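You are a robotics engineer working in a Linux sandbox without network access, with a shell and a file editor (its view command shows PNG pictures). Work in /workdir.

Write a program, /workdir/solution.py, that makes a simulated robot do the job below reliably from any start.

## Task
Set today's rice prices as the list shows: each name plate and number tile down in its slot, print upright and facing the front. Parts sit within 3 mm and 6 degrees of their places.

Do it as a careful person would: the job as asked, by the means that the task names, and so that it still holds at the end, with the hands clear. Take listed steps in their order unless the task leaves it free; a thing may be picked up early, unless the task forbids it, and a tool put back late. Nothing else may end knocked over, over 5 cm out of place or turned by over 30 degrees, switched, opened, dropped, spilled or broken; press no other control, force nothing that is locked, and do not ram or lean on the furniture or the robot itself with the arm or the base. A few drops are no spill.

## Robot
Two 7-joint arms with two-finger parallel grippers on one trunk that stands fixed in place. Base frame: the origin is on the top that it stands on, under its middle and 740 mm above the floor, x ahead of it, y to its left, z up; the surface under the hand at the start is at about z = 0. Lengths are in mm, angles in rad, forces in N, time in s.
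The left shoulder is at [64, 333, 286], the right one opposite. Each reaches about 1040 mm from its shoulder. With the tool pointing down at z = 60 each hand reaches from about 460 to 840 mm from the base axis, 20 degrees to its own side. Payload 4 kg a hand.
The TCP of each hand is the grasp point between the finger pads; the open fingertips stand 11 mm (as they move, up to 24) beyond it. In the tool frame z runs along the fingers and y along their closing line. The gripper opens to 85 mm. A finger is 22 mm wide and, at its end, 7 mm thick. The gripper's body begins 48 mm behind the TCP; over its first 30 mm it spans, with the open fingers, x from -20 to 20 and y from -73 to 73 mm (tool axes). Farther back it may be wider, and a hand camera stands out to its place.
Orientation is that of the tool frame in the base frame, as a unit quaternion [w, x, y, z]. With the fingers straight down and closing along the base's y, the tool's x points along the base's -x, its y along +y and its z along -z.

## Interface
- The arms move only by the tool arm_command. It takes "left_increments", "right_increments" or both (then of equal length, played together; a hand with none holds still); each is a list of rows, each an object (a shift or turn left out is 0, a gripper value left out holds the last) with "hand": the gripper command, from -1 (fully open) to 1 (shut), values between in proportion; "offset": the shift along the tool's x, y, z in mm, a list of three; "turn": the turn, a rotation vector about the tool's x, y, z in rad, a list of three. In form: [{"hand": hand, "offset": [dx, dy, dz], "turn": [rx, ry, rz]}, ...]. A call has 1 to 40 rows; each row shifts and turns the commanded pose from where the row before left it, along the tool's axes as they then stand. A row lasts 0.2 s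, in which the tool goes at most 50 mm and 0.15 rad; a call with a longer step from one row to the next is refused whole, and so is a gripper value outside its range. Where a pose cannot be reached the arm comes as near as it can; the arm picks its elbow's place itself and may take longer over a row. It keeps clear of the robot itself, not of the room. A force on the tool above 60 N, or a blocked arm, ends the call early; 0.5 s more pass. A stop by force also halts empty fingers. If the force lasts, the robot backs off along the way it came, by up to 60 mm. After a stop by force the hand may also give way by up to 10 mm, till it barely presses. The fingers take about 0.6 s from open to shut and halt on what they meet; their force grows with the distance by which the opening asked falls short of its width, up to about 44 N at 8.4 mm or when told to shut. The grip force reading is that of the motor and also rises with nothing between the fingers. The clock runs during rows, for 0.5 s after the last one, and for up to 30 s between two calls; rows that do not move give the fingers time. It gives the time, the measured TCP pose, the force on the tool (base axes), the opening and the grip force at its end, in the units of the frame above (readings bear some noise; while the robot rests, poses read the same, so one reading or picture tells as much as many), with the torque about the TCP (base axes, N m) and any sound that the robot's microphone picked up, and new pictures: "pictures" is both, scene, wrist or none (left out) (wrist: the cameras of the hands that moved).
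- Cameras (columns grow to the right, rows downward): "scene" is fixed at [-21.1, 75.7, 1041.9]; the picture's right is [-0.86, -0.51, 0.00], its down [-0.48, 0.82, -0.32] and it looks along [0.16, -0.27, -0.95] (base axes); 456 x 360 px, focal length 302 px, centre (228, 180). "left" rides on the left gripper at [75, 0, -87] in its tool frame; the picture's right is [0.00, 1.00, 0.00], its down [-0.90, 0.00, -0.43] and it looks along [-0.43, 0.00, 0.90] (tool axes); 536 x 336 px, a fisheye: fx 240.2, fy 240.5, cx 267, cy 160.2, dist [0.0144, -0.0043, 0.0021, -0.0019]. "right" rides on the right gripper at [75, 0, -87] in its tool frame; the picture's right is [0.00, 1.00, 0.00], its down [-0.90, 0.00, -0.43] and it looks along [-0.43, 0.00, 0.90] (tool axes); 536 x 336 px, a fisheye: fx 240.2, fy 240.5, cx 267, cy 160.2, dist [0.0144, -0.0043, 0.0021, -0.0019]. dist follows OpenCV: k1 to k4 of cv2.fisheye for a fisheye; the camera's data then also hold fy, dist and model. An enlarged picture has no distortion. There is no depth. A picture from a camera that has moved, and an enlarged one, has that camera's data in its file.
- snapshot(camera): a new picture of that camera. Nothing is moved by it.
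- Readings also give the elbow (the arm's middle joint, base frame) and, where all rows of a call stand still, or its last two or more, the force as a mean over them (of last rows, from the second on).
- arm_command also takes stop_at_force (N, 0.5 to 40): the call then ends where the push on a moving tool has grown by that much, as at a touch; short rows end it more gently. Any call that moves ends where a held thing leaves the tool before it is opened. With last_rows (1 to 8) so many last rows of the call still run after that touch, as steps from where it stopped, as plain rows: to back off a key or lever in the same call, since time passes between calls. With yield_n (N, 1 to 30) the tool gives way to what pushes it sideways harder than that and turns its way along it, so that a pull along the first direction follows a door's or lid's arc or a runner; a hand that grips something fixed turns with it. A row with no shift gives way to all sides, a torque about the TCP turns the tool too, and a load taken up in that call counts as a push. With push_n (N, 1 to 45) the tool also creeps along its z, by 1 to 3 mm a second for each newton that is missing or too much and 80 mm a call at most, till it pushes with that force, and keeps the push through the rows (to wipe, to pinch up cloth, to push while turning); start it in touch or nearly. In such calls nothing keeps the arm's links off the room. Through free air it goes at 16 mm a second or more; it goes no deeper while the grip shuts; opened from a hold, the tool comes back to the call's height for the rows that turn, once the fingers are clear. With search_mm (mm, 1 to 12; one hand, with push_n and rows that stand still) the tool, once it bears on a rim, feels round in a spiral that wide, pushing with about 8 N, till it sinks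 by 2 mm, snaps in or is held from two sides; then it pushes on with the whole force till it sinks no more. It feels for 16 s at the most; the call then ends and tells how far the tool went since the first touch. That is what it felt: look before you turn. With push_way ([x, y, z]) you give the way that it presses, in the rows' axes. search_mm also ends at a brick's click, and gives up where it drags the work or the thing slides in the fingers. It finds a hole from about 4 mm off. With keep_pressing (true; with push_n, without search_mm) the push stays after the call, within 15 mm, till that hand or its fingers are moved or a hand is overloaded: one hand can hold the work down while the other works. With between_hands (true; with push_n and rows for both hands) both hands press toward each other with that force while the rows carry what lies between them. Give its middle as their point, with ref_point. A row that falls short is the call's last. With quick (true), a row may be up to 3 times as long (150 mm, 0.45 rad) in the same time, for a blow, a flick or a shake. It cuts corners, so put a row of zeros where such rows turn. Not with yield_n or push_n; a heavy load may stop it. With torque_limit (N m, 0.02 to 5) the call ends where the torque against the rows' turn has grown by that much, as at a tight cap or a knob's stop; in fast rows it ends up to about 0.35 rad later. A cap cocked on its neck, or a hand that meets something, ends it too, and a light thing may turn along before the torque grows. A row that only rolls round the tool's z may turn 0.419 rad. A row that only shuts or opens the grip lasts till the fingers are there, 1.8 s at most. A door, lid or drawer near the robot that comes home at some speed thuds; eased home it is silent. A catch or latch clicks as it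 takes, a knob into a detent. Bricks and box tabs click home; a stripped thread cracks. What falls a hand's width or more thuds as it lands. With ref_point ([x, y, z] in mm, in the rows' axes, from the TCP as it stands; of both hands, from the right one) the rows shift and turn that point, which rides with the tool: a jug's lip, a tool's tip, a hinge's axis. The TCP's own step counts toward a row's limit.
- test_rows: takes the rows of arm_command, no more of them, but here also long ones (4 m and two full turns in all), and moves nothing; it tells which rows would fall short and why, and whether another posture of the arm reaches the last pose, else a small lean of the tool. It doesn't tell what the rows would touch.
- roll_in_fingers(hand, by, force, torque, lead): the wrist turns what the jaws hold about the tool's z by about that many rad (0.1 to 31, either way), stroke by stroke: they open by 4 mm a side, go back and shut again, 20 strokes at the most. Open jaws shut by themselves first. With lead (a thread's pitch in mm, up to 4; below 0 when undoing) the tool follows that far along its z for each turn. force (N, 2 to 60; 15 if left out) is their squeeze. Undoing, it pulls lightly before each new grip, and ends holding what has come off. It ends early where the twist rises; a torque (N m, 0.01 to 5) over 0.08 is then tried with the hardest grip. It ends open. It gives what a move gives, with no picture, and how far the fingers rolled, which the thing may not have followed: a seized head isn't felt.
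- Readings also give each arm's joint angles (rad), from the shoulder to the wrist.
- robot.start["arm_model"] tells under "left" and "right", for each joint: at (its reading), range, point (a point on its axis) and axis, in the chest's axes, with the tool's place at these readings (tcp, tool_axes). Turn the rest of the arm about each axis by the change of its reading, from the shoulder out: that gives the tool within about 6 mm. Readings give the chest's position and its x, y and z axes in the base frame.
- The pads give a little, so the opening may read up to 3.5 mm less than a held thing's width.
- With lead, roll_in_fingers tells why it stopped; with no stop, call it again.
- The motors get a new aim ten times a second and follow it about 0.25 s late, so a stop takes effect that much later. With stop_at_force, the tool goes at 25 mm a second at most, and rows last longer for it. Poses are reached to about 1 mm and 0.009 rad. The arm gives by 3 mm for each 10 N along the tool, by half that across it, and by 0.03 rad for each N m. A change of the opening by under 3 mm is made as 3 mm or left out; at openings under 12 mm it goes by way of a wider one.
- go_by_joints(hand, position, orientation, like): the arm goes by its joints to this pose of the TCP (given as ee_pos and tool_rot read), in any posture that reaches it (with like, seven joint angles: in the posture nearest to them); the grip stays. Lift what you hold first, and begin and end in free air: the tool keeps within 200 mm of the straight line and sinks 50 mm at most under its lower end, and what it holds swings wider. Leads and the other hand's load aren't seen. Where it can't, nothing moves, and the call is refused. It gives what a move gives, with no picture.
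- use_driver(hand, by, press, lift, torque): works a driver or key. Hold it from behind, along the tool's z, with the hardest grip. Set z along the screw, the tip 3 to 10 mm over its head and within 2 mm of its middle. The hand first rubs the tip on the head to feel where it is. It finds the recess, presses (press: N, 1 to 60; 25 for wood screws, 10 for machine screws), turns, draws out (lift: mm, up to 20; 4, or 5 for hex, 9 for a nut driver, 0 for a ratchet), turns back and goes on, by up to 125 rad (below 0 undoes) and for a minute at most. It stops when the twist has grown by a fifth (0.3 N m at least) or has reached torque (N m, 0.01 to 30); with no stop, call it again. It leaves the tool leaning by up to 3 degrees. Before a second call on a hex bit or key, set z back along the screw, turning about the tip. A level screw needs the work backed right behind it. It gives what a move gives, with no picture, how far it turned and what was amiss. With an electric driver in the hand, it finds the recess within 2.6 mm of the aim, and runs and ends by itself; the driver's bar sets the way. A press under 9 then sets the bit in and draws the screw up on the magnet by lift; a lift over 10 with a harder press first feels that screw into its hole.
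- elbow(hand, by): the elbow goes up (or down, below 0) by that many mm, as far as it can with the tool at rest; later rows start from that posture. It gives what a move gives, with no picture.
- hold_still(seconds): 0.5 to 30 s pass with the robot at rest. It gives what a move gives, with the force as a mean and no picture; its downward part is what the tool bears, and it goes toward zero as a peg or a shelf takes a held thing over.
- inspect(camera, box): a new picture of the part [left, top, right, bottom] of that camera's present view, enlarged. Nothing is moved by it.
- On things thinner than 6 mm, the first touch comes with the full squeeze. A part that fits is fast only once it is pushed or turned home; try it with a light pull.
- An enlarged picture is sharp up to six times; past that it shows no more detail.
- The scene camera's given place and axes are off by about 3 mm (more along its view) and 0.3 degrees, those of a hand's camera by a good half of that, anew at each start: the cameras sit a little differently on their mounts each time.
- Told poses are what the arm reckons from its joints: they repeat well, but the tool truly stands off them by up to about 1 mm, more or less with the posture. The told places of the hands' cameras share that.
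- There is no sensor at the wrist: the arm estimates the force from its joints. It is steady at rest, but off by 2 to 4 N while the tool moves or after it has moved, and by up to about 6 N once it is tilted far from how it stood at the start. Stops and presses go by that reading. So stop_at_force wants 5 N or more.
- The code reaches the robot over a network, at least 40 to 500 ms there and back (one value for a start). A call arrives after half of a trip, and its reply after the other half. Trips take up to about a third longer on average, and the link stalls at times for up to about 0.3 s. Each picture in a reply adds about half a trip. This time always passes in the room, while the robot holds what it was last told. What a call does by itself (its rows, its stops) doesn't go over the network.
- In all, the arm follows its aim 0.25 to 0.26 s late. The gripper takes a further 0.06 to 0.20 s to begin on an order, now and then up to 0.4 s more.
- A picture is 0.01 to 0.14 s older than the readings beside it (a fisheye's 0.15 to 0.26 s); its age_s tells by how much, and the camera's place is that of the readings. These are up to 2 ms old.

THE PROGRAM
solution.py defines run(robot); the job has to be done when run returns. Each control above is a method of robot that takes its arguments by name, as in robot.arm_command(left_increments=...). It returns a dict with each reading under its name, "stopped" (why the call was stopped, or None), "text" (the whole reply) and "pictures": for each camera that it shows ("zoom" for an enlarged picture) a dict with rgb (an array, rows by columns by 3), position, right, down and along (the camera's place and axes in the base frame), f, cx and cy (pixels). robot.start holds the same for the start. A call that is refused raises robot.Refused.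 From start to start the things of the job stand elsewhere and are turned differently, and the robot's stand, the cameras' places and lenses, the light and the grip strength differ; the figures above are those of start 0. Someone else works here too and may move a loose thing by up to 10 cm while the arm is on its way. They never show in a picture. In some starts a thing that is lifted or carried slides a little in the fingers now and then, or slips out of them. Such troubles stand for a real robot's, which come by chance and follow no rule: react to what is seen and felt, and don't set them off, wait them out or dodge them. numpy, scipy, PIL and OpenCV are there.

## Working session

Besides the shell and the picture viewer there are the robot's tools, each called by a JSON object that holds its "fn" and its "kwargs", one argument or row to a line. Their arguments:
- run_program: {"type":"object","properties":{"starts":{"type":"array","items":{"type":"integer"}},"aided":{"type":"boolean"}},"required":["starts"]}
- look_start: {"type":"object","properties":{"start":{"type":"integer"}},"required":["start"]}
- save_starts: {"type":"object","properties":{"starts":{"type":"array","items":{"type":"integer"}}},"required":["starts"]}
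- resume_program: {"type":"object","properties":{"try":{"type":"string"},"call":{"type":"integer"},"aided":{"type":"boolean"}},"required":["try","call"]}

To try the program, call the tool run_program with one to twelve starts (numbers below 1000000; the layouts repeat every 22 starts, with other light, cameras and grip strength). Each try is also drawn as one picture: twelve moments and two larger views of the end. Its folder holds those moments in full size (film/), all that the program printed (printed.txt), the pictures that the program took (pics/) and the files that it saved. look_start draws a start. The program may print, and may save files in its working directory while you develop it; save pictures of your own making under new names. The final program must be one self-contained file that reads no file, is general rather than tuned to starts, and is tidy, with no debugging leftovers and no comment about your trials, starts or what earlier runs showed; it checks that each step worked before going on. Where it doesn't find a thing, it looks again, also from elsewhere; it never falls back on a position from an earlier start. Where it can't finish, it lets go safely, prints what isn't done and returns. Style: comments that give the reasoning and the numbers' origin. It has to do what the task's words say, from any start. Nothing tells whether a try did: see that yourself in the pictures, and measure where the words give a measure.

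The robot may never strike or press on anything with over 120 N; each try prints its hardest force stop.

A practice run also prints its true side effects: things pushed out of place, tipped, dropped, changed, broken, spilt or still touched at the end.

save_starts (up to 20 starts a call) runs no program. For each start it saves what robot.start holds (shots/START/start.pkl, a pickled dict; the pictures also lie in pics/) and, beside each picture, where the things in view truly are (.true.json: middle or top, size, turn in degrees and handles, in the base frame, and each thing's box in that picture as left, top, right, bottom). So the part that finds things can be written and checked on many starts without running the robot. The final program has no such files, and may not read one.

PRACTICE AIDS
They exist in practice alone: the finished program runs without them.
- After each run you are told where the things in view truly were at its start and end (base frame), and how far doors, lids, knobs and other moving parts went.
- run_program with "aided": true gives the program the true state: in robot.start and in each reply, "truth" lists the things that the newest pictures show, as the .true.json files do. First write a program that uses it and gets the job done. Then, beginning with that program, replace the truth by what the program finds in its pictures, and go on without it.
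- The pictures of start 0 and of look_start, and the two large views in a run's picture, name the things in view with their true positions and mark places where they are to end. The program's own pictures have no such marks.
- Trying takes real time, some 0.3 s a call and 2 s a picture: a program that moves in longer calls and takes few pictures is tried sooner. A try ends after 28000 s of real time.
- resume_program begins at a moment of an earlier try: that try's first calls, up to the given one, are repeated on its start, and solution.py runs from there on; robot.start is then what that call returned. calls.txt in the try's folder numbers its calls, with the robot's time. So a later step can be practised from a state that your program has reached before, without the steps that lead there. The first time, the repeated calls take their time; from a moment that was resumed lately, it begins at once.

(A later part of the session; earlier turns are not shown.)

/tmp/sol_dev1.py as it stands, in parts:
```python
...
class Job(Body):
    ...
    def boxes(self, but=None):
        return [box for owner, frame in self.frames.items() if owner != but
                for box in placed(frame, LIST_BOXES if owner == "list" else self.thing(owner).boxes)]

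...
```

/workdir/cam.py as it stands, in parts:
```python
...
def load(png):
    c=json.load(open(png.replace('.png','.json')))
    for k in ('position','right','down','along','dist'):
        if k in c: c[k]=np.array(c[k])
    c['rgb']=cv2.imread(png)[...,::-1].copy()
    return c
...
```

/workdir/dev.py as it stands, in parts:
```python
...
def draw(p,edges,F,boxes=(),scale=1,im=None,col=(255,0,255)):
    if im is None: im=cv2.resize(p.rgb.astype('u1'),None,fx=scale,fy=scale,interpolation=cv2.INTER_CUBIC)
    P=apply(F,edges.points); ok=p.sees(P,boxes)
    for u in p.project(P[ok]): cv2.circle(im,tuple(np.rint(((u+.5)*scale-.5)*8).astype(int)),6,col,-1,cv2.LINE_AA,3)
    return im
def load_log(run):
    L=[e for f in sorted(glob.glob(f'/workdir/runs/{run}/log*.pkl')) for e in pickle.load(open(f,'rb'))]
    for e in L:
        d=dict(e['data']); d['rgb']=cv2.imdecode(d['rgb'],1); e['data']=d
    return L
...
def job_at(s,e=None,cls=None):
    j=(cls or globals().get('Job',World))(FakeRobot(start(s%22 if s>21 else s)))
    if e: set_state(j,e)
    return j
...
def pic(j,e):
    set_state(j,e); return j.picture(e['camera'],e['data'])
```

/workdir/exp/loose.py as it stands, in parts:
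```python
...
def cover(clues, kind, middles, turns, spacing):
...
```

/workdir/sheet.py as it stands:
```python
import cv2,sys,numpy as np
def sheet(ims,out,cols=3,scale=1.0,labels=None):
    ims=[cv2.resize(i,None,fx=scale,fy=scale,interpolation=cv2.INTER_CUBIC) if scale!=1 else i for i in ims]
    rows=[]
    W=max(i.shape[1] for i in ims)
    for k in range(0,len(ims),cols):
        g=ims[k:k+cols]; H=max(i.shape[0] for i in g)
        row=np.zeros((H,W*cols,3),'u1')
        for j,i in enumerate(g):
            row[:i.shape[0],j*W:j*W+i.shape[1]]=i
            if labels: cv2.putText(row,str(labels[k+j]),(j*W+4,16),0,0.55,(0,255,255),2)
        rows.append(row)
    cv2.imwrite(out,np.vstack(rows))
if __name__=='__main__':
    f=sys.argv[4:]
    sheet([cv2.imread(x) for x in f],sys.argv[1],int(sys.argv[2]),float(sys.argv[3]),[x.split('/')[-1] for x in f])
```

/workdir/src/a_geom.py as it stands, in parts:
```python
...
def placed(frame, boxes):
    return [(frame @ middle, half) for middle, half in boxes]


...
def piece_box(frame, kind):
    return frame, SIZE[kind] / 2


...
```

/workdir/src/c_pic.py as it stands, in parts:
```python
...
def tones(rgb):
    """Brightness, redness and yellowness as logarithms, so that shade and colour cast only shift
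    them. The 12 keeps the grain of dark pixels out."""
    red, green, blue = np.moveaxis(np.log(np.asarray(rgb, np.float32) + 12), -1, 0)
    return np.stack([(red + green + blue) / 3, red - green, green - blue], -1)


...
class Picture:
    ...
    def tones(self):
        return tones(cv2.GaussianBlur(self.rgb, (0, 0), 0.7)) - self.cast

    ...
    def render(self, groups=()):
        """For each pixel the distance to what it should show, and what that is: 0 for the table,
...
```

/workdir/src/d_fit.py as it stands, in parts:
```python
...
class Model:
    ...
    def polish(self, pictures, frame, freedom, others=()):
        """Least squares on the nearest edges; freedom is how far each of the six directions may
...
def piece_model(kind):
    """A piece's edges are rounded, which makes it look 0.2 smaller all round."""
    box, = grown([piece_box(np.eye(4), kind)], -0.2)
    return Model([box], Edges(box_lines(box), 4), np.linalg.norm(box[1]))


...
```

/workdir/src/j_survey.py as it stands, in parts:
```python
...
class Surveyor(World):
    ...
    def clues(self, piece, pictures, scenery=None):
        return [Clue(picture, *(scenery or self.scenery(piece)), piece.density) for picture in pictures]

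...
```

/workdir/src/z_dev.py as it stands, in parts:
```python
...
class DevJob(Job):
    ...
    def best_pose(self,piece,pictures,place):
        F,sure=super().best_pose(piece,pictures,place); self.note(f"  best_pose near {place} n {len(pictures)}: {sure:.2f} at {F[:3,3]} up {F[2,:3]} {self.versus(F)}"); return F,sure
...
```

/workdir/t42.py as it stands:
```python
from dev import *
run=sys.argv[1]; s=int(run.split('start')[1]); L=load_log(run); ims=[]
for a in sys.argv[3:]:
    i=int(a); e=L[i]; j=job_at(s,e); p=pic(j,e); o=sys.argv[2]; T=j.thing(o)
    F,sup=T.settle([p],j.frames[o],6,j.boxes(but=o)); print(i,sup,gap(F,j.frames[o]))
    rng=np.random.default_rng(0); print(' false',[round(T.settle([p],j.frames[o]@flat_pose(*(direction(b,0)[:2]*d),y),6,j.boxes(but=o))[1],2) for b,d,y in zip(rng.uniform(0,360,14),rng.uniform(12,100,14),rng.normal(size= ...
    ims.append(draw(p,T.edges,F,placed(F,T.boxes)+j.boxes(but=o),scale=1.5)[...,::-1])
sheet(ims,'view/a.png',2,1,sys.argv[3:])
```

View /workdir/view/a.png

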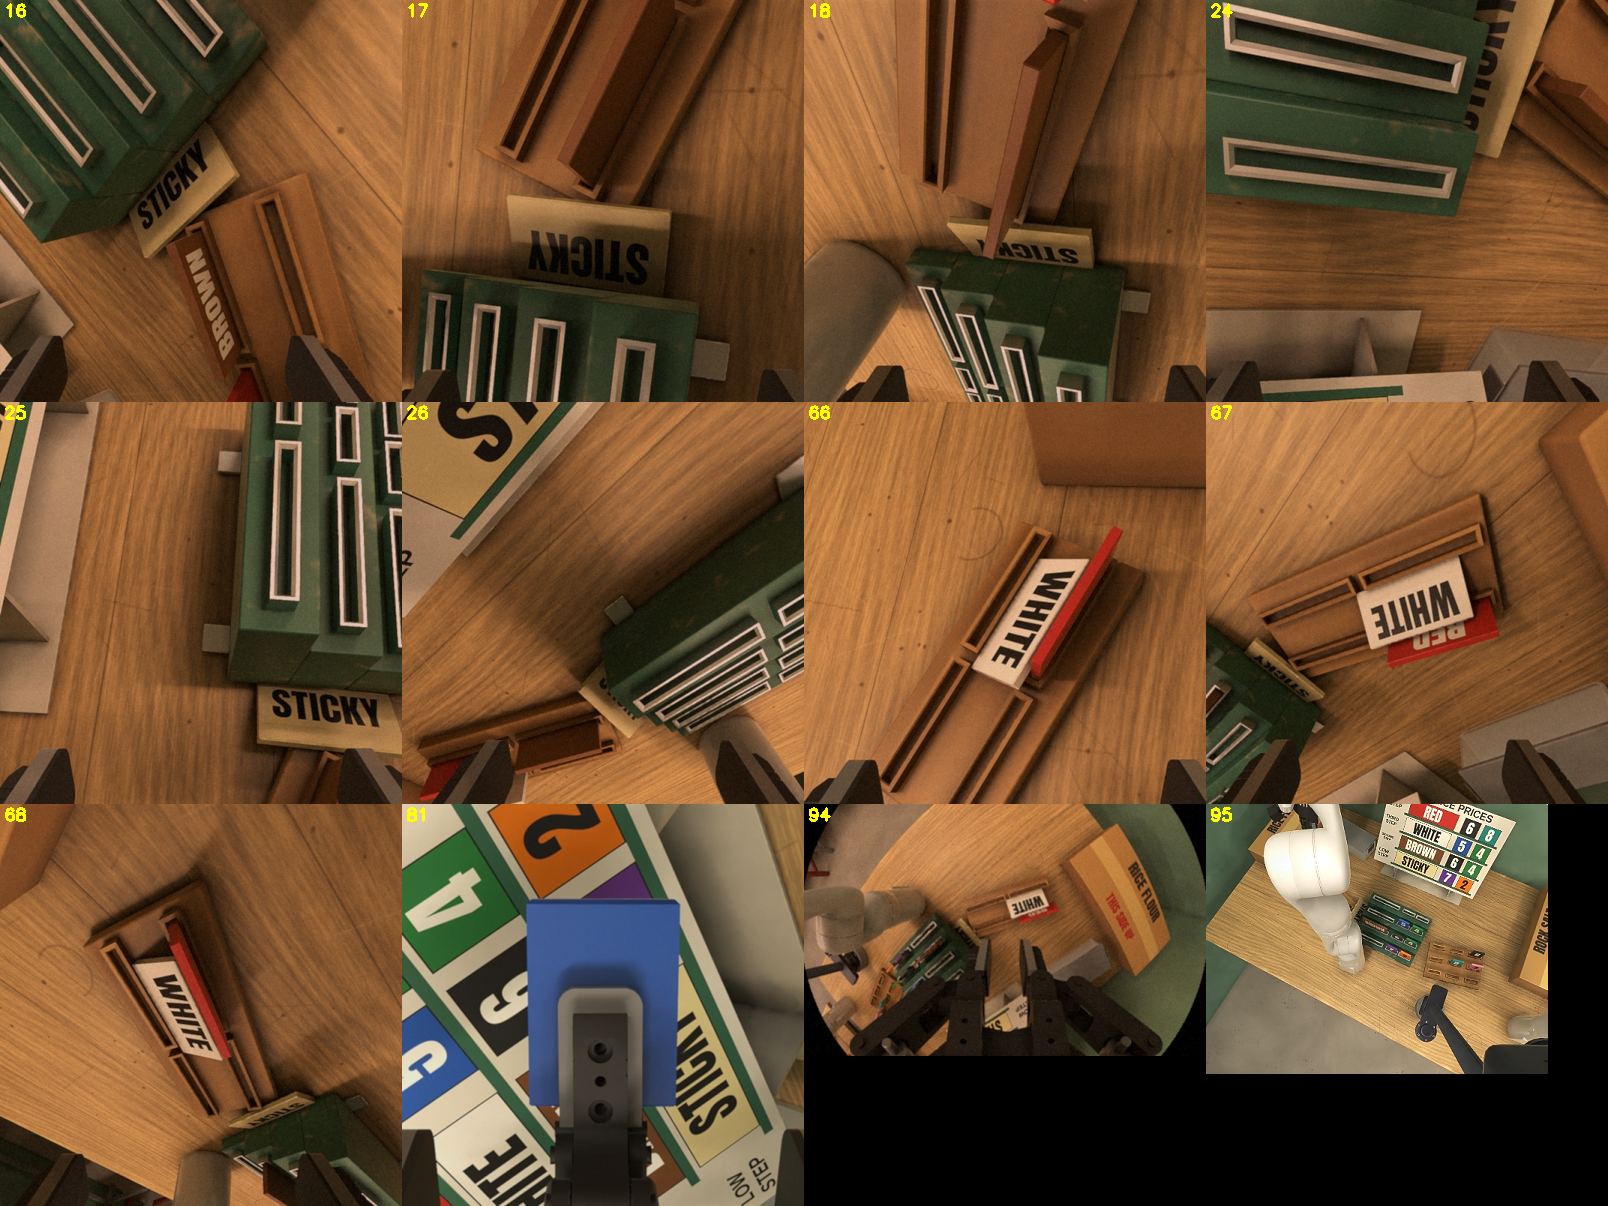

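```bash
cd /workdir && export OMP_NUM_THREADS=1; grep -v "^plate from\|^tile from" runs/015_start12/out.txt | sed -n '/^\[2214s/,$p' | cut -c1-250; python3 t42.py 015_start12 plate 87 96 190 205 | sed 's/np.float64//g'
```

```text
[2214s c935 p250]   best_pose near [142.3  435.46   4.  ] n 3: 0.57 at [128.07 429.16   3.1 ] up [-0.    1.   -0.03] | true sticky rice plate [0.3 0.9 0.8] tilt 90/92
[2214s c935 p250] LOCATED None against [ 0. 54. 42. 54.] | true sticky rice plate [ 0.3 -0.5 -0.8] tilt 90/90
[2214s c935 p250] --- take plate from seat 2 left cost 19.0 grip at [ 55. -19.   0.] way [-0.71  0.71  0.  ] closing [0. 0. 1.]
[2254s c943 p251]   fit 0.51 [-1.3 -1.4 -0.4] [ 0.  -0.1  0.6] | true sticky rice plate [ 1.6  0.9 -0.4] tilt 90/90
[2259s c944 p251]   feel short 1.6 [0.2 0.8 1.4] [-0.1 -0.1  0.1] f [0.3, 0.7, 4.0] None
[2266s c948 p251]   feel short 0.9 [0.6 0.2 0.6] [-0.1 -0.   0.1] f [-0.6, 0.5, 3.0] None
[2270s c950 p251] HAND OVER
[2304s c960 p253]   gauged True ('left', 'right') [-1.3 -1.9  0. ] [ 0.   0.  -0.1] against [ 0. 54. 42. 54.] | true sticky rice plate [-1.3 -0.8 -1.7] tilt 52/52
[2310s c961 p253]   feel short 1.2 [ 1.1 -0.2  0.4] [ 0.1 -0.2  0.1] f [3.1, 0.1, 3.8] None
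[2314s c963 p253]   feel short 0.6 [-0.5 -0.4  0.1] [-0.3  0.2 -0.1] f [0.9, 0.7, 4.1] None
[2319s c967 p254]   gauged True ['left'] [-1.2  0.   0.7] [ 0.  -0.4  0. ] against [ 0. 54. 42. 54.] | true sticky rice plate [-0.4  0.3 -2.6] tilt 52/52
[2319s c967 p254] put ('board', 0) right
[2337s c974 p254]    CALL go_by_joints: it found no way there; nothing moved
[2341s c976 p254]    CALL go_by_joints: it found no way there; nothing moved
[2346s c980 p255] measure ('board', 0) moved [-0.5  0.5 -0.3] [0. 0. 0.] support 0.73
   reply arm_command None ['right hand out of reach, approached as far as the arm can: row 5 (row 5: the arm would meet the other arm; short by 17.0 mm and 0.0 rad)']
   reply arm_command None ['right hand out of reach, approached as far as the arm can: row 1 (row 1: the arm would meet the other arm; short by 17.0 mm and 0.0 rad)']
   reply arm_command None ['right hand out of reach, approached as far as the arm can: row 1 (row 1: the arm would meet the other arm; short by 17.0 mm and 0.0 rad)']
[2352s c984 p255] TROUBLE plate from seat 2: the right hand stays 34.2 mm and 0.004 rad off its aim
[2352s c984 p255] put ('board', 0) right
[2354s c987 p256] measure ('board', 0) moved [ 0.3 -0.1  0.1] [ 0.  0. -0.] support 0.71
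[2362s c991 p256]   feel short 5.1 [ 3.   0.5 -4.1] [-0.1 -0.1 -0. ] f [0.8, 1.0, 3.1] stopped in row 8 (right hand): the force on the tool changed by as much as was asked; the commanded pose now lies on the row's line, as far along as the tool got
[2362s c991 p256]   insert True at [0.5 0.5 2.1]
[2365s c994 p257]   top 0.01 | true sticky rice plate [-0.6  0.5  0.1] tilt 0/0
[2365s c994 p257] --- take plate from seat 1 left cost 13.3 grip at [-36. -17.   0.] way [0. 1. 0.] closing [0. 0. 1.]
[2387s c1000 p258]   fit 0.67 [-2.2 -5.  -0.9] [ 0.2 -0.2  2.3] | true white rice plate [1.7 4.8 0.9] tilt 57/56
[2391s c1001 p258]   feel short 0.6 [-0.3 -0.   0.5] [-0.2  0.1  0.2] f [0.0, 0.2, 5.3] None
[2394s c1003 p258]   feel short 13.9 [  0.6  -0.1 -13.9] [ 0.3 -0.  -0.2] f [1.5, 1.4, 1.9] stopped in row 10 (left hand): the force on the tool changed by as much as was asked; the commanded pose now lies on the row's line, as far along as the tool 
[2396s c1004 p258] TROUBLE plate from seat 1: the fingers met something on their way to it
[2396s c1004 p258] SEARCH from [313.78 572.34  37.85]
[2451s c1026 p264]   best_pose near [311.78 570.34  39.  ] n 3: 0.62 at [318.04 568.39  38.38] up [0.01 0.83 0.55] | true white rice plate [ 0.5 -0.1 -0.5] tilt 57/57
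[2451s c1026 p264] LOCATED None against [ 0. 46. 34. 46.] | true white rice plate [-0.5  0.1 -0.5] tilt 57/57
[2451s c1026 p264] --- take plate from seat 1 right cost 24.2 grip at [59.  0. 39.] way [-0.55  0.   -0.83] closing [0. 1. 0.]
Traceback (most recent call last):
  File "solution.py", line 2323, in run
    try: job.work(); job.finish()
         ~~~~~~~~^^
  File "solution.py", line 2204, in work
    self.place(piece, goal)
    ~~~~~~~~~~^^^^^^^^^^^^^
  File "solution.py", line 2307, in place
    super().place(piece,goal)
    ~~~~~~~~~~~~~^^^^^^^^^^^^
  File "solution.py", line 2152, in place
    self.advance(piece, goal)
    ~~~~~~~~~~~~^^^^^^^^^^^^^
  File "solution.py", line 2291, in advance
    try: return super().advance(piece,goal)
                ~~~~~~~~~~~~~~~^^^^^^^^^^^^
  File "solution.py", line 2134, in advance
    return self.take(piece, choice)
           ~~~~~~~~~^^^^^^^^^^^^^^^
  File "solution.py", line 2302, in take
    super().take(piece,c)
    ~~~~~~~~~~~~^^^^^^^^^
  File "solution.py", line 2264, in take
    self.note(f"--- take {piece} {c.hand} cost {c.cost:.1f} grip at {c.grip[:3,3].round()} way {c.grip[:3,2]} closing {c.grip[:3,1]}"); super().take(piece,c)
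                                                                                                                                        ~~~~~~~~~~~~^^^^^^^^^
  File "solution.py", line 1975, in take
    self.go(hand, choice.posture)
    ~~~~~~~^^^^^^^^^^^^^^^^^^^^^^
  File "solution.py", line 1347, in go
    self.travel(hand, joints)
    ~~~~~~~~~~~^^^^^^^^^^^^^^
  File "solution.py", line 1303, in travel
    stopped = self.swing(hand, node)
  File "solution.py", line 1057, in swing
    return self.call("go_by_joints", hand=hand, position=target[:3, 3].tolist(),
           ~~~~~~~~~^^^^^^^^^^^^^^^^^^^^^^^^^^^^^^^^^^^^^^^^^^^^^^^^^^^^^^^^^^^^
  File "solution.py", line 2228, in call
    if self.reading['clock']>LIMIT: raise RuntimeError('time limit')
                                    ^^^^^^^^^^^^^^^^^^^^^^^^^^^^^^^^
RuntimeError: time limit
END undone [6, 9] cpu 675 clock 2501.0
87 0.17927473749539816 ((2.682297644252932), (0.011510683287910191))
 false [(0.27), (0.15), (0.16), (0.22), (0.17), (0.17), (0.22), (0.22), (0.28), (0.13), (0.15), (0.28), (0.13), (0.18)]
96 0.13699985267609344 ((6.2136241916551915), (0.034710310006274024))
 false [(0.14), (0.22), (0.27), (0.26), (0.15), (0.19), (0.2), (0.19), (0.16), (0.12), (0.15), (0.17), (0.12), (0.21)]
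190 0.2951234525181962 ((6.37705848392541), (0.02121045921304524))
 false [(0.16), (0.3), (0.29), (0.24), (0.22), (0.23), (0.35), (0.28), (0.2), (0.21), (0.14), (0.27), (0.09), (0.23)]
205 0.09804100792158767 ((4.159277715113329), (0.016531792154208344))
 false [(0.29), (0.16), (0.14), (0.14), (0.12), (0.13), (0.2), (0.15), (0.23), (0.24), (0.14), (0.2), (0.18), (0.17)]
```

View /workdir/view/a.png

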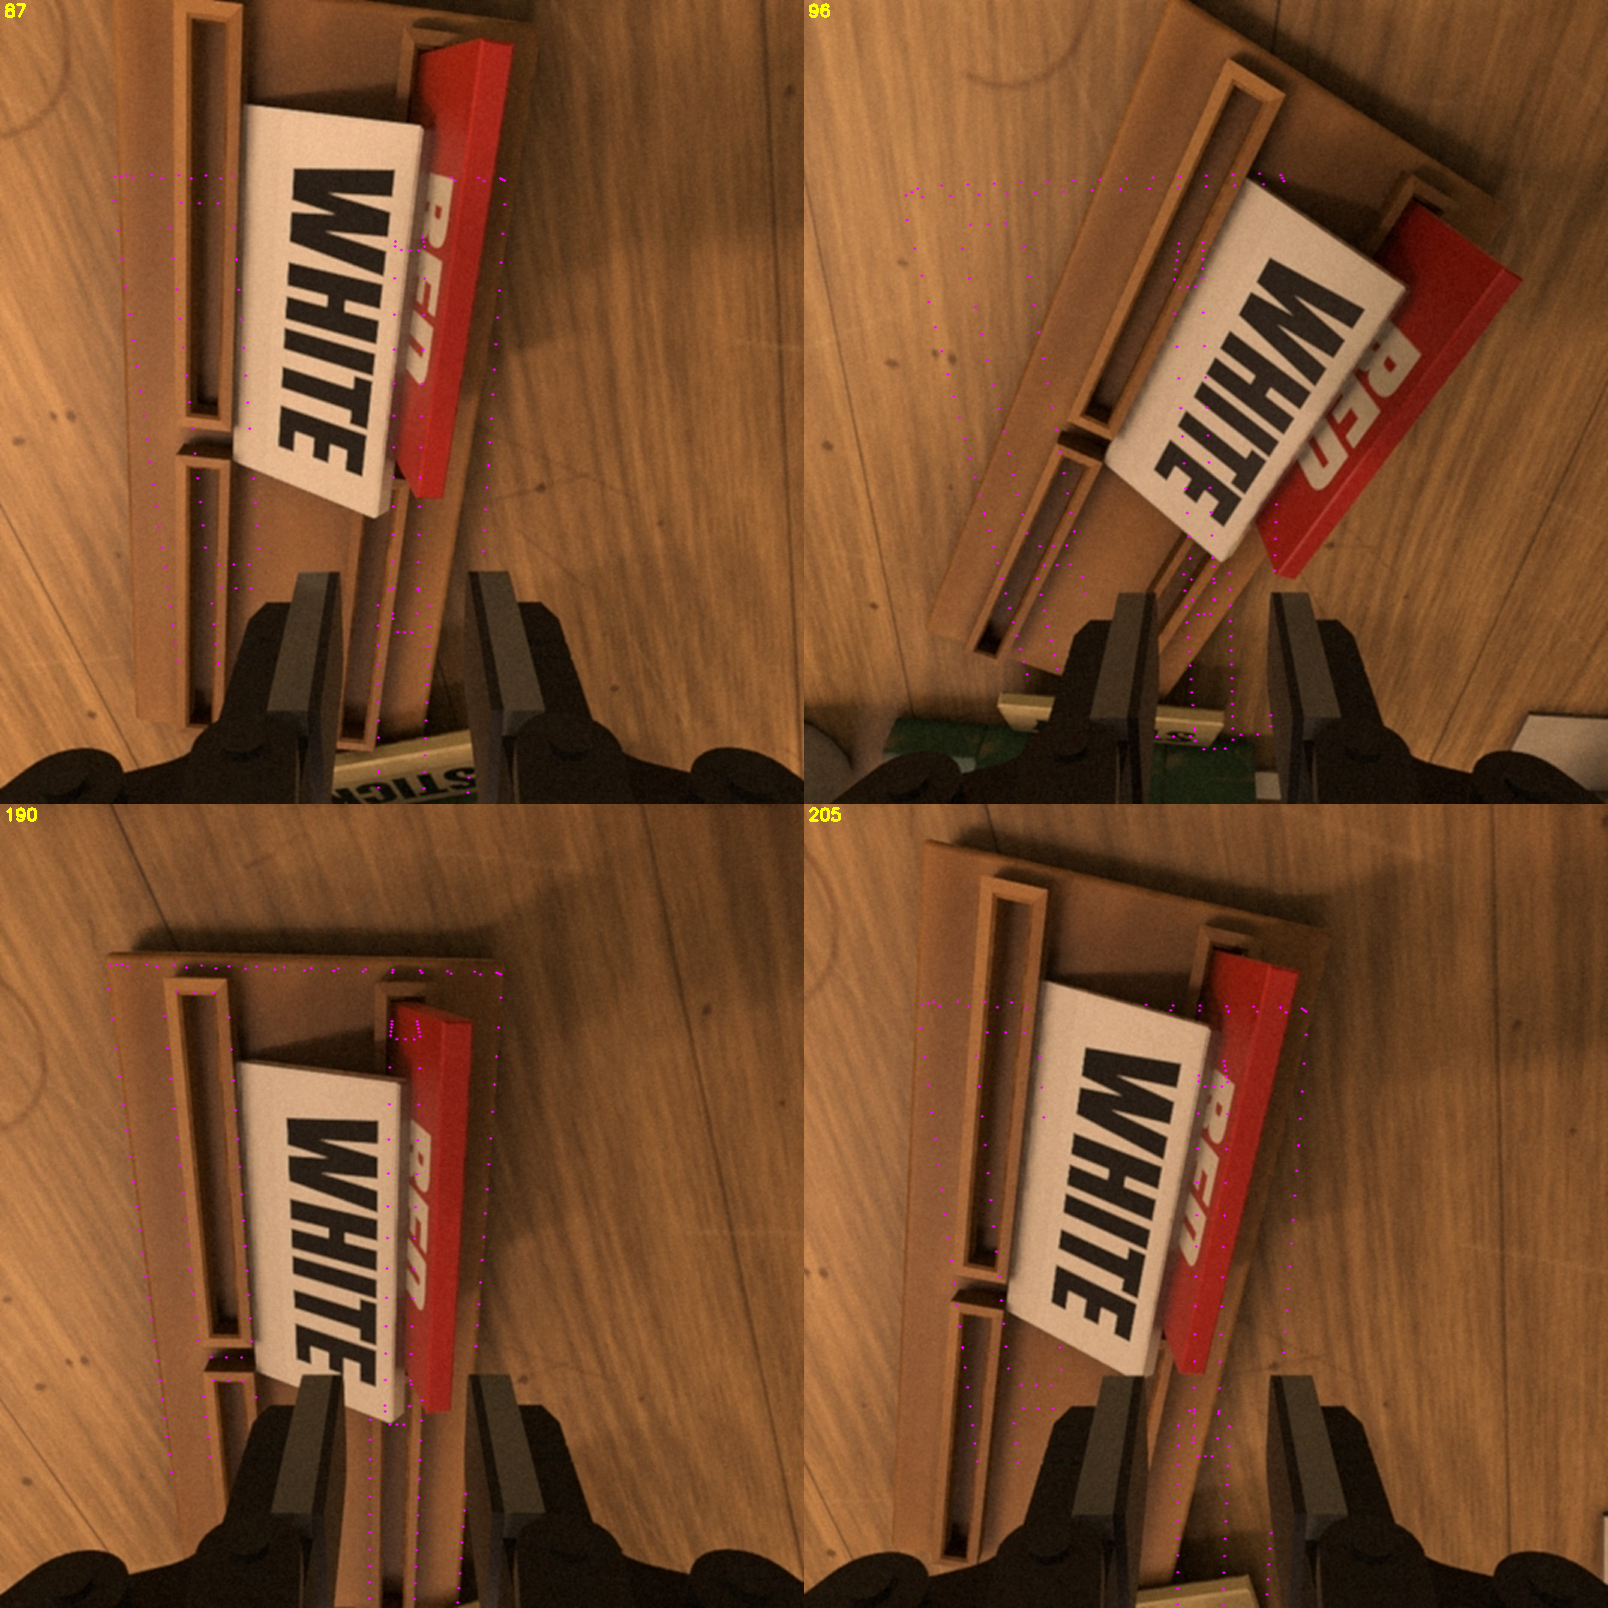

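```bash
cd /workdir && export OMP_NUM_THREADS=1; cat t35.py; grep -v "feel short\|  top \|insert True\|\] measure\|  fit " runs/015_start15/out.txt | cut -c1-210 | awk '!/^(plate|tile) from/' | head -90
```

```text
from dev import *
for run,s in [(a,int(a.split('start')[1])) for a in sys.argv[1:]]:
    L=load_log(run); j=job_at(s)
    lr=pickle.load(open(f'runs/{run}/learnt.pkl','rb')); j.usual=lr['usual']; j.wanted=[j.pieces[i] for i in lr['wanted']]
    for p,d in zip(j.pieces,lr['density']): p.density=d
    for i,e in enumerate(L):
        if e['stage']!='check': continue
        P=pic(j,e); F,sup=j.thing('board').settle([P],j.frames['board'],6); j.frames['board']=F
        print(run,i,e['camera'],f'support {sup:.2f}')
        for piece in j.wanted:
            if not(piece.socket and piece.socket[0]=='board'): continue
            seat, others = j.seat(piece.socket), j.boxes(but=piece)
            frame = piece_model(piece.kind).align([P], seat, (5, 0, 14, 0, 0.12, 0), others)
            frame, sure = j.fit(piece, j.clues(piece, [P]), frame, (2, 0.5, 2, 0.01, 0.03, 0.01))
            d,a=gap(frame,seat)
            print('  ',piece.socket[1],f'{sure:.2f} d {d:.1f} a {a:.3f}',against_flips(P,piece.kind,frame,others),piece.against,j.stands_right(P,piece))
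[95s c41 p11] survey [('list', array([ 523.22, -270.37,    0.05,  -95.47])), ('board', array([ 269.1 , -230.69,   -0.06,  -92.95])), ('tile', array([ 269.89, -532.52,   -0.45, -120.75])), ('plate', array([ 161.
[95s c41 p11] mounts ['[ 0.9 -0.9 -0.3] [0.1 0.1 0. ]', '[2.5 1.8 0.8] [-0.1  0.2  0. ]']
[95s c41 p11] --- take plate from seat 2 right cost 4.0 grip at [-38.   0.  20.] way [ 0.34  0.   -0.94] closing [0. 1. 0.]
[123s c51 p12] put ('board', 0) right
[138s c61 p14] --- take tile from seat 2 left cost 6.1 grip at [-4.  0. 18.] way [ 0.64 -0.   -0.77] closing [-0. -1.  0.]
[172s c75 p15] put ('board', 1) left
[192s c85 p17] --- take tile from seat 4 left cost 5.9 grip at [-4.  0. 18.] way [ 0.64 -0.   -0.77] closing [-0. -1.  0.]
[215s c94 p18] TEST drop tile from seat 4 at [ 281.22 -482.97  158.3 ] part 0.17
[217s c95 p18]    CALL arm_command: it slipped out of the fingers
   reply arm_command None ['heard: thud']
[217s c95 p18] TROUBLE tile from seat 4: it slipped out of the fingers
[217s c95 p18] SEARCH from [ 281.75 -482.95  159.09]
[263s c115 p24]   best_pose near [ 223.75 -540.95   46.  ] n 3: 0.69 at [ 226.93 -537.3    39.84] up [ 1.   -0.    0.01] | true number two tile [ 0.2 -0.1  0.3] tilt 90/89
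[263s c115 p24] LOCATED None against [ 2. 32. 14. 32.] | true number two tile [-0.2 -0.1 -0.3] tilt 90/91
[263s c115 p24] --- take tile from seat 4 right cost 12.5 grip at [-28.   0.  -0.] way [1. 0. 0.] closing [0. 1. 0.]
[312s c125 p25] HAND OVER
[347s c135 p27]   gauged True ('left', 'right') [-0.1  0.  -1. ] [ 0.  -2.7  0. ] against [ 2. 32. 14. 32.] | true number two tile [-0.7  0.   0.3] tilt 58/56
[367s c144 p28]   gauged True ['right'] [-14.4   0.   -4.6] [ 0.  -7.8 -0. ] against [ 2. 32. 14. 32.] | true number two tile [14.3 -0.4  3. ] tilt 58/50
[367s c144 p28] put ('board', 2) left
[378s c149 p28]    CALL go_by_joints: it found no way there; nothing moved
[378s c150 p28]    CALL go_by_joints: it found no way there; nothing moved
[383s c153 p28]    CALL go_by_joints: it found no way there; nothing moved
   reply arm_command None ['the left tool went since the first touch: [-3.8, -1.2, -1.0]']
[420s c163 p29]   insert False at [-3.58 -1.92 10.51]
[423s c165 p29] TROUBLE tile from seat 4: it did not go into the socket
[423s c165 p29] SHOW
[443s c172 p30]   gauged True ['right'] [14.   0.   4.7] [0.  9.3 0. ] against [ 2. 32. 14. 32.] | true number two tile [ 0.6  0.1 -1.2] tilt 41/41
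[443s c172 p30] put ('board', 2) left
[468s c184 p32] TEST fake plate by [-68.41  46.8   -0.  ]
[468s c184 p32] --- take plate from seat 4 left cost 0.7 grip at [ 0.  0. 20.] way [ 0.  0. -1.] closing [0. 1. 0.]
[494s c197 p39] TROUBLE plate from seat 4: the plate holder was not where it had been
[494s c197 p39] --- take plate from seat 4 left cost 0.9 grip at [ 0.  0. 20.] way [ 0.  0. -1.] closing [0. 1. 0.]
[514s c205 p40] put ('board', 3) left
[530s c215 p42] TEST fake tile by [  7.56 -91.38  -0.  ]
[530s c215 p42] --- take tile from seat 9 right cost 6.7 grip at [ 0.  5. 23.] way [ 0.   -0.5  -0.87] closing [1. 0. 0.]
[551s c224 p45] TROUBLE tile from seat 9: the tile holder was not where it had been
[551s c224 p45] --- take tile from seat 9 right cost 4.2 grip at [-2.  0. 20.] way [ 0.34  0.   -0.94] closing [0. 1. 0.]
[574s c233 p46] put ('board', 4) right
[592s c244 p48] --- take tile from seat 1 left cost 4.1 grip at [-3.  0. 19.] way [ 0.5  -0.   -0.87] closing [-0. -1.  0.]
[628s c257 p49] put ('board', 5) left
[643s c265 p51] --- take plate from seat 1 right cost 1.5 grip at [-1.  0. 20.] way [ 0.17  0.   -0.98] closing [0. 1. 0.]
[675s c278 p52] TEST drop plate from seat 1 at [ 293.52 -142.34  176.15] part 0.93
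[676s c279 p52]    CALL arm_command: it slipped out of the fingers
[676s c279 p52] TROUBLE plate from seat 1: it slipped out of the fingers
[676s c279 p52] SEARCH from [ 293.42 -142.24  175.95]
[726s c300 p58]   best_pose near [ 305.42 -123.24  109.  ] n 3: 0.69 at [ 295.   -158.64  105.08] up [0.15 0.   0.99] | true white rice plate [ 0.7 -1.  -0.2] tilt 9/9
[726s c300 p58] LOCATED None against [ 0. 54. 11. 48.] | true white rice plate [-0.7  1.  -0.2] tilt 9/9
[726s c300 p58] --- take plate from seat 1 left cost 0.4 grip at [ 0.  0. 20.] way [ 0.  0. -1.] closing [0. 1. 0.]
[745s c304 p59] TROUBLE plate from seat 1: it was not where it had been
[745s c304 p59] SEARCH from [ 295.   -158.64  105.08]
[797s c323 p65]   best_pose near [ 307.   -132.64  102.  ] n 3: 0.64 at [ 295.11 -158.79  104.81] up [0.15 0.   0.99] | true white rice plate [ 0.9 -0.8  0.1] tilt 9/9
[797s c323 p65] LOCATED None against [ 0. 36. 11. 33.] | true white rice plate [-0.9  0.8  0.1] tilt 9/9
[797s c323 p65] --- take plate from seat 1 left cost 0.4 grip at [ 0.  0. 20.] way [ 0.  0. -1.] closing [-0. -1.  0.]
[827s c333 p66] put ('board', 6) left
[842s c343 p68] --- take tile from seat 7 right cost 2.5 grip at [-1.  0. 20.] way [ 0.17 -0.   -0.98] closing [-0. -1.  0.]
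[870s c356 p69] put ('board', 7) right
[884s c365 p71] --- take tile from seat 8 right cost 2.7 grip at [-1.  0. 20.] way [ 0.17 -0.   -0.98] closing [-0. -1.  0.]
[907s c376 p72] TEST drop tile from seat 8 at [ 334.86 -443.7   150.19] part 0.40
[908s c377 p72]    CALL arm_command: it slipped out of the fingers
   reply arm_command None ['heard: thud']
[908s c377 p72] TROUBLE tile from seat 8: it slipped out of the fingers
[908s c377 p72] SEARCH from [ 334.86 -444.1   150.09]
[946s c395 p77]   best_pose near [ 395.86 -334.1     4.  ] n 2: 0.59 at [ 389.67 -322.65    3.57] up [-0.08  1.   -0.  ] | true number four tile [-0.9  2.4  0.3] tilt 90/90
[946s c395 p77] LOCATED None against [ 0. 18.  0. 18.] | true number four tile [-0.7  2.5  0.3] tilt 90/90
[946s c395 p77] TROUBLE tile from seat 8: no grip gets at it, and it cannot be dragged out
[946s c395 p77] TROUBLE tile from seat 8: no grip gets at it, and it cannot be dragged out
[946s c395 p77] TROUBLE tile from seat 8: no grip gets at it, and it cannot be dragged out
[946s c395 p77] --- take plate from seat 3 right cost 0.8 grip at [ 0.  0. 20.] way [ 0.  0. -1.] closing [0. 1. 0.]
[1002s c408 p80] put ('board', 9) right
[1015s c416 p82] --- take tile from seat 3 right cost 1.9 grip at [ 1.  0. 20.] way [-0.17  0.   -0.98] closing [0. 1. 0.]
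[1038s c425 p83] TEST drop tile from seat 3 at [ 254.49 -524.71  145.4 ] part 0.22
[1039s c426 p83]    CALL arm_command: it slipped out of the fingers
   reply arm_command None ['heard: thud']
[1039s c426 p83] TROUBLE tile from seat 3: it slipped out of the fingers
[1039s c426 p83] SEARCH from [ 254.29 -524.51  145.2 ]
[1088s c445 p89]   best_pose near [ 252.29 -533.51   67.  ] n 3: 0.61 at [ 253.12 -525.17   47.63] up [-0.02  0.    1.  ] | true number six tile [1.  0.6 0.4] tilt 0/1
[1106s c451 p91] LOCATED None against [ 0. 25. 14. 18.] | true number six tile [-1.  -0.6  0.4] tilt 0/1
[1106s c451 p91] --- take tile from seat 3 right cost 5.2 grip at [ 0.  3. 24.] way [ 0.   -0.26 -0.97] closing [1. 0. 0.]
[1128s c460 p92] put ('board', 10) right
[1143s c470 p94] --- take tile from seat 5 right cost 1.4 grip at [ 1.  0. 20.] way [-0.17  0.   -0.98] closing [0. 1. 0.]
[1168s c479 p95] put ('board', 11) right
[1180s c487 p97] check
[1198s c494 p99] TROUBLE tile from seat 8: no grip gets at it, and it cannot be dragged out
[1198s c494 p99] TROUBLE tile from seat 8: no grip gets at it, and it cannot be dragged out
[1198s c494 p99] TROUBLE tile from seat 8: no grip gets at it, and it cannot be dragged out
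[1198s c494 p99] check
[1230s c497 p100] TROUBLE tile from seat 8: no grip gets at it, and it cannot be dragged out
[1230s c497 p100] TROUBLE tile from seat 8: no grip gets at it, and it cannot be dragged out
[1230s c497 p100] TROUBLE tile from seat 8: no grip gets at it, and it cannot be dragged out
[1230s c497 p100] check
```

```bash
cd /workdir && grep -v "feel short\|insert True\|\] measure\|  top 0.0" runs/015_start16/out.txt | cut -c1-210 | awk '!/^(plate|tile) from/' | head -100
```

```text
[79s c41 p11] survey [('list', array([ 582.55, -251.78,   -0.4 ,  -96.56])), ('board', array([ 290.48, -200.91,   -0.5 ,  -86.45])), ('tile', array([ 322.52, -472.54,   -0.67,  -97.35])), ('plate', array([186.0
[79s c41 p11] mounts ['[ 0.8 -0.  -1.8] [0.1 0.1 0. ]', '[ 0.5 -1.4 -3.8] [ 0.1 -0.  -0. ]']
[79s c41 p11] --- take plate from seat 2 left cost 1.3 grip at [ 0.  0. 20.] way [ 0.  0. -1.] closing [-0. -1.  0.]
[104s c55 p12] put ('board', 0) left
[117s c65 p14] --- take tile from seat 2 left cost 3.6 grip at [-3.  0. 19.] way [ 0.5  -0.   -0.87] closing [-0. -1.  0.]
[137s c75 p15] TEST drop tile from seat 2 at [ 218.51 -220.66  131.91] part 0.94
[139s c76 p15]    CALL arm_command: it slipped out of the fingers
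[139s c76 p15] TROUBLE tile from seat 2: it slipped out of the fingers
[139s c76 p15] SEARCH from [ 218.51 -220.76  132.01]
[177s c98 p21]   best_pose near [ 223.51 -425.76    4.  ] n 3: 0.70 at [ 214.78 -431.94    3.9 ] up [-0.01  1.    0.03] | true number seven tile [1.  0.1 0.1] tilt 90/89
[177s c98 p21] LOCATED None against [ 0. 47. 35. 47.] | true number seven tile [-1.  -0.5  0.1] tilt 90/90
[177s c98 p21] --- take tile from seat 2 right cost 14.5 grip at [  0. -23.  -1.] way [ 0.    0.87 -0.5 ] closing [-1.  0. -0.]
[210s c109 p22]   fit 0.59 [-0.2  1.4 -0.3] [ 1.4 -0.   0. ] | true number seven tile [-0.8 -1.9  0.4] tilt 90/89
[220s c114 p22] HAND OVER
[246s c124 p24]   gauged True ('left', 'right') [-0.  -1.1 -0.4] [-1.7 -0.   0. ] against [ 0. 47. 35. 47.] | true number seven tile [-0.   1.2  0.5] tilt 42/43
[260s c131 p25]   gauged True ['right'] [0.3 0.  0.1] [ 0.  -0.1  0. ] against [ 0. 47. 35. 47.] | true number seven tile [-0.6 -0.2 -0.3] tilt 43/43
[260s c131 p25] put ('board', 1) left
[288s c146 p27] --- take tile from seat 4 left cost 2.1 grip at [-2.  0. 20.] way [ 0.34 -0.   -0.94] closing [-0. -1.  0.]
[314s c161 p30] put ('board', 2) left
[327s c170 p32] TEST fake plate by [ 31.5  -15.07  -0.  ]
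[327s c170 p32] --- take plate from seat 4 left cost 0.6 grip at [ 0.  0. 20.] way [ 0.  0. -1.] closing [-0. -1.  0.]
[330s c175 p35] TROUBLE plate from seat 4: the plate holder was not where it had been
[330s c175 p35] --- take plate from seat 4 left cost 0.6 grip at [ 0.  0. 20.] way [ 0.  0. -1.] closing [-0. -1.  0.]
[344s c184 p36] put ('board', 3) left
[357s c194 p38] TEST fake tile by [21.62 14.31 -0.  ]
[357s c194 p38] --- take tile from seat 9 right cost 3.5 grip at [-1.  0. 20.] way [ 0.17 -0.   -0.98] closing [-0. -1.  0.]
[377s c203 p41] TROUBLE tile from seat 9: the tile holder was not where it had been
[377s c203 p41] --- take tile from seat 9 right cost 2.8 grip at [-1.  0. 20.] way [ 0.17 -0.   -0.98] closing [-0. -1.  0.]
[395s c213 p42] TEST drop tile from seat 9 at [ 342.73 -304.59  166.67] part 0.64
[396s c214 p42]    CALL arm_command: it slipped out of the fingers
[396s c214 p42] TROUBLE tile from seat 9: it slipped out of the fingers
[396s c214 p42] SEARCH from [ 342.86 -304.36  166.77]
[430s c234 p48]   best_pose near [ 291.86 -264.36   88.  ] n 3: 0.65 at [ 291.96 -256.74   73.3 ] up [-0.65  0.76  0.01] | true number six tile [ 0.1 -0.3  0.7] tilt 90/89
[444s c237 p49] LOCATED None against [ 0. 54.  0. 54.] | true number six tile [ 0.1 -0.3  0.7] tilt 90/89
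[444s c237 p49] --- take tile from seat 9 left cost 13.3 grip at [-12.  20.  -0.] way [ 0.5  -0.87  0.  ] closing [ 0. -0. -1.]
[478s c244 p50]   fit 0.71 [-0.  -0.3 -0.1] [0.6 0.3 0.3] | true number six tile [0.1 0.  0.8] tilt 90/90
[490s c251 p50] SHOW
[522s c263 p51]   gauged True ['right'] [-1.  -2.2  0. ] [-0.   0.  -7.7] against [ 0. 72. 14. 72.] | true number six tile [ 1.7  2.9 -0.2] tilt 90/90
[522s c263 p51] HAND OVER
[570s c278 p53]   gauged True ('left', 'right') [1.2 2.3 0. ] [ 0.  -0.   9.2] against [ 0. 72. 14. 72.] | true number six tile [-0.3  0.2  0.2] tilt 59/59
[587s c287 p54]   gauged True ['left'] [0.8 0.  0.2] [0. 1. 0.] against [ 0. 72. 14. 72.] | true number six tile [-1.2  0.4  0.2] tilt 59/59
[587s c287 p54] put ('board', 4) right
   reply arm_command None ['the right tool went since the first touch: [-0.6, -0.3, -0.4]']
[633s c303 p56] --- take tile from seat 8 right cost 3.8 grip at [-1.  0. 20.] way [ 0.17 -0.   -0.98] closing [-0. -1.  0.]
[660s c314 p57] put ('board', 5) right
[673s c324 p59] --- take plate from seat 1 right cost 0.8 grip at [ 0.  0. 20.] way [ 0.  0. -1.] closing [0. 1. 0.]
[693s c333 p60] put ('board', 6) right
[706s c343 p62]   top 0.11 | true white rice plate [-0.3 -0.8  0.2] tilt 0/0
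[706s c343 p62] --- take tile from seat 7 right cost 1.0 grip at [-1.  0. 20.] way [ 0.17 -0.   -0.98] closing [-0. -1.  0.]
[727s c352 p63] put ('board', 7) right
[740s c362 p65] --- take tile from seat 1 left cost 2.3 grip at [-7.  0. 20.] way [ 0.17 -0.   -0.98] closing [-0. -1.  0.]
[754s c371 p68]   top 0.32 | true number four tile [0.2 3.6 0.1] tilt 9/0
[754s c371 p68] TROUBLE tile from seat 1: it was not where it had been
[754s c371 p68] SEARCH from [ 281.47 -396.34   47.9 ]
[798s c393 p74]   best_pose near [ 286.47 -384.34   53.  ] n 3: 0.56 at [ 284.94 -396.88   48.05] up [-0.    0.15  0.99] | true number four tile [-0.1 -0.1 -0. ] tilt 9/9
[798s c393 p74] LOCATED None against [ 0. 36. 13. 34.] | true number four tile [ 0.1  0.1 -0. ] tilt 9/9
[798s c393 p74] --- take tile from seat 1 right cost 2.3 grip at [ 1. -0. 20.] way [-0.17  0.   -0.98] closing [-0. -1.  0.]
[821s c400 p75]   fit 0.64 [ 1.4 -0.4  1.4] [-0.5 -0.1  0.3] | true number four tile [-1.3  0.5 -1.4] tilt 9/9
[831s c406 p75] put ('board', 8) right
[842s c415 p77] --- take plate from seat 3 right cost 0.7 grip at [ 0.  0. 20.] way [ 0.  0. -1.] closing [0. 1. 0.]
[861s c424 p78] TEST drop plate from seat 3 at [304.74  10.47 167.46] part 0.48
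[863s c425 p78]    CALL arm_command: it slipped out of the fingers
   reply arm_command None ['heard: thud']
[863s c425 p78] TROUBLE plate from seat 3: it slipped out of the fingers
[863s c425 p78] SEARCH from [305.14  11.37 167.56]
[901s c445 p84]   best_pose near [296.14  37.37  46.  ] n 3: 0.72 at [303.74  13.91  27.78] up [-0. -0.  1.] | true red rice plate [0.3 0.7 0.2] tilt 0/0
[901s c445 p84] LOCATED None against [ 0. 36. 14. 36.] | true red rice plate [-0.3 -0.7  0.2] tilt 0/0
[901s c445 p84] --- take plate from seat 3 left cost 0.8 grip at [ 0.  0. 20.] way [ 0.  0. -1.] closing [0. 1. 0.]
[924s c449 p85]   fit 0.85 [0.  0.1 0.5] [-0.1  1.   0.1] | true red rice plate [-0.3 -0.7 -0.3] tilt 0/1
[936s c456 p85] put ('board', 9) left
[948s c465 p87]   top 0.11 | true red rice plate [ 0.1 -0.1  0.1] tilt 0/0
[948s c465 p87] --- take tile from seat 3 right cost 1.7 grip at [ 1. -0. 20.] way [-0.17  0.   -0.98] closing [-0. -1.  0.]
[972s c477 p88] put ('board', 10) right
[984s c485 p90] --- take tile from seat 5 right cost 0.9 grip at [ 1. -0. 20.] way [-0.17  0.   -0.98] closing [-0. -1.  0.]
[999s c495 p91] TEST drop tile from seat 5 at [ 322.13 -471.8   128.71] part 0.00
[1001s c496 p91]    CALL arm_command: it slipped out of the fingers
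[1001s c496 p91] TROUBLE tile from seat 5: it slipped out of the fingers
[1001s c496 p91] SEARCH from [ 322.16 -471.68  128.51]
[1046s c516 p97]   best_pose near [ 327.16 -487.68   67.  ] n 3: 0.70 at [ 326.72 -472.95   47.99] up [0.   0.21 0.98] | true number eight tile [-0.  -0.3  0.1] tilt 12/12
[1046s c516 p97] LOCATED None against [ 0. 18. 14. 18.] | true number eight tile [0.  0.3 0.1] tilt 12/12
[1046s c516 p97] --- take tile from seat 5 right cost 0.6 grip at [ 0.  0. 20.] way [ 0.  0. -1.] closing [0. 1. 0.]
[1066s c520 p98]   fit 0.73 [-1.1  0.1  1.3] [ 0.   0.3 -0.5] | true number eight tile [ 1.1  0.1 -1.2] tilt 12/12
[1078s c527 p98] put ('board', 11) right
[1091s c537 p100] check
[1098s c541 p101]   fit 0.93 [ 1.2 -0.2  1.5] [-0.2 -0.5 -0. ] | true sticky rice plate [-0.9  0.1 -1.2] tilt 0/1
[1098s c541 p101]   fit 0.83 [ 2.  -0.1  1.7] [ 0.1 -6.  -0.7] | true number seven tile [-2.7  0.2 -1.2] tilt 0/6
[1098s c541 p101]   fit 0.86 [ 0.5 -0.4  1. ] [ 0.2 -1.  -0.3] | true number two tile [ 0.1 -0.9 -0.7] tilt 0/1
[1098s c541 p101]   fit 0.76 [ 1.1 -0.3  1.2] [0.2 0.4 0.4] | true brown rice plate [-0.9  0.3 -1. ] tilt 0/0
[1098s c541 p101]   fit 0.48 [-0.1 -0.4  0.2] [-0.1 -2.3 -0.6] | true number six tile [-0.6 -0.3  0.1] tilt 0/2
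[1098s c541 p101]   fit 0.71 [-0.3 -0.5  1.2] [ 0.3  0.3 -0.5] | true number four tile [ 0.7  0.4 -0.9] tilt 0/0
[1098s c541 p101]   fit 0.68 [ 0.4 -0.2  0.1] [0.7 0.9 0.3] | true white rice plate [-0.4 -0.7  0.2] tilt 0/1
[1098s c541 p101]   fit 0.67 [-0.2 -0.6  1.2] [ 0.3 -0.5 -0.3] | true number five tile [ 0.4  0.9 -0.9] tilt 0/1
[1098s c541 p101]   fit 0.60 [-0.4 -0.3  0.5] [ 0.2  0.2 -0.4] | true number four tile [ 0.7  0.3 -0.2] tilt 0/0
[1098s c541 p101]   fit 0.74 [ 0.8 -0.1  0. ] [0.4 0.2 0.2] | true red rice plate [-0.9  0.3  0.3] tilt 0/0
[1098s c541 p101]   fit 0.75 [-0.2 -0.6 -0.2] [ 0.3 -0.3 -0.3] | true number six tile [ 0.2 -0.   0.5] tilt 0/0
[1098s c541 p101]   fit 0.58 [-0.4 -0.3  0.1] [ 0.2 -0.9 -0.3] | true number eight tile [-0.4  0.4  0.2] tilt 0/1
[1105s c544 p102]   fit 0.78 [-0.7 -0.3  0.9] [ 0.3 -0.1 -0.3] | true number seven tile [ 0.1  0.5 -0.7] tilt 0/0
END undone [] cpu 142 clock 1112.2
```

```bash
cd /workdir && export OMP_NUM_THREADS=1; cat >> dev.py <<'EOF'
def restore(run):
    s=int(run.split('start')[1]); L=load_log(run); j=job_at(s)
    lr=pickle.load(open(f'/workdir/runs/{run}/learnt.pkl','rb')); j.usual=lr['usual']; j.wanted=[j.pieces[i] for i in lr['wanted']]; j.lookouts=lr['lookouts']
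    for p,d in zip(j.pieces,lr['density']): p.density=d
    return j,L
EOF
cat > t44.py <<'EOF'
from dev import *
run=sys.argv[1]; j,L=restore(run); k=int(sys.argv[2]); place=np.array(eval(sys.argv[3]),float); idx=list(map(int,sys.argv[4:]))
P=[pic(j,L[i]) for i in idx]; piece=j.pieces[k]
F,sure=j.best_pose(piece,P,place); clues=j.clues(piece,P); M=piece_model(piece.kind)
print(sure,F[:3,3],'support',M.polish(P,F,(.1,.1,.1,0,0,0),j.boxes(but=piece))[1],[np.array(cover([c],piece.kind,F[None,:3,3],F[None,:3,:3],4)).ravel() for c in clues])
print('paint',piece.tone)
ims=[draw(p,M.edges,F,placed(F,M.boxes))[...,::-1] for p in P]+[cv2.cvtColor((c.odds*127+128).astype('u1'),cv2.COLOR_GRAY2BGR) for c in clues]
for p in P:
    m=p.render([[piece_box(F,piece.kind)],j.boxes(but=piece)])[1]; T=p.tones(); print(np.percentile(T[m==1],[25,50,75],axis=0).round(2).tolist(), 'table',np.median(T[m==0],0))
sheet(ims,'view/a.png',len(P),0.9,idx*2)
EOF
python3 t44.py 015_start12 1 "(265,401,25)" 16 17 18
```

```text
0.1415600822356869 [251.36 390.94  20.41] support 0.30530596430012635 [array([ 425.98, 3532.3 ]), array([1030.94, 4710.35]), array([621.94, 951.3 ])]
paint [5.44 0.13 0.43]
[[4.29, 0.14, 0.38], [4.71, 0.16, 0.44], [5.01, 0.17, 0.46]] table [4.84 0.27 0.48]
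[[3.88, 0.11, 0.36], [4.36, 0.14, 0.4], [4.99, 0.16, 0.44]] table [4.74 0.25 0.48]
[[4.59, 0.13, 0.41], [4.82, 0.15, 0.44], [5.01, 0.16, 0.46]] table [4.81 0.25 0.46]
```

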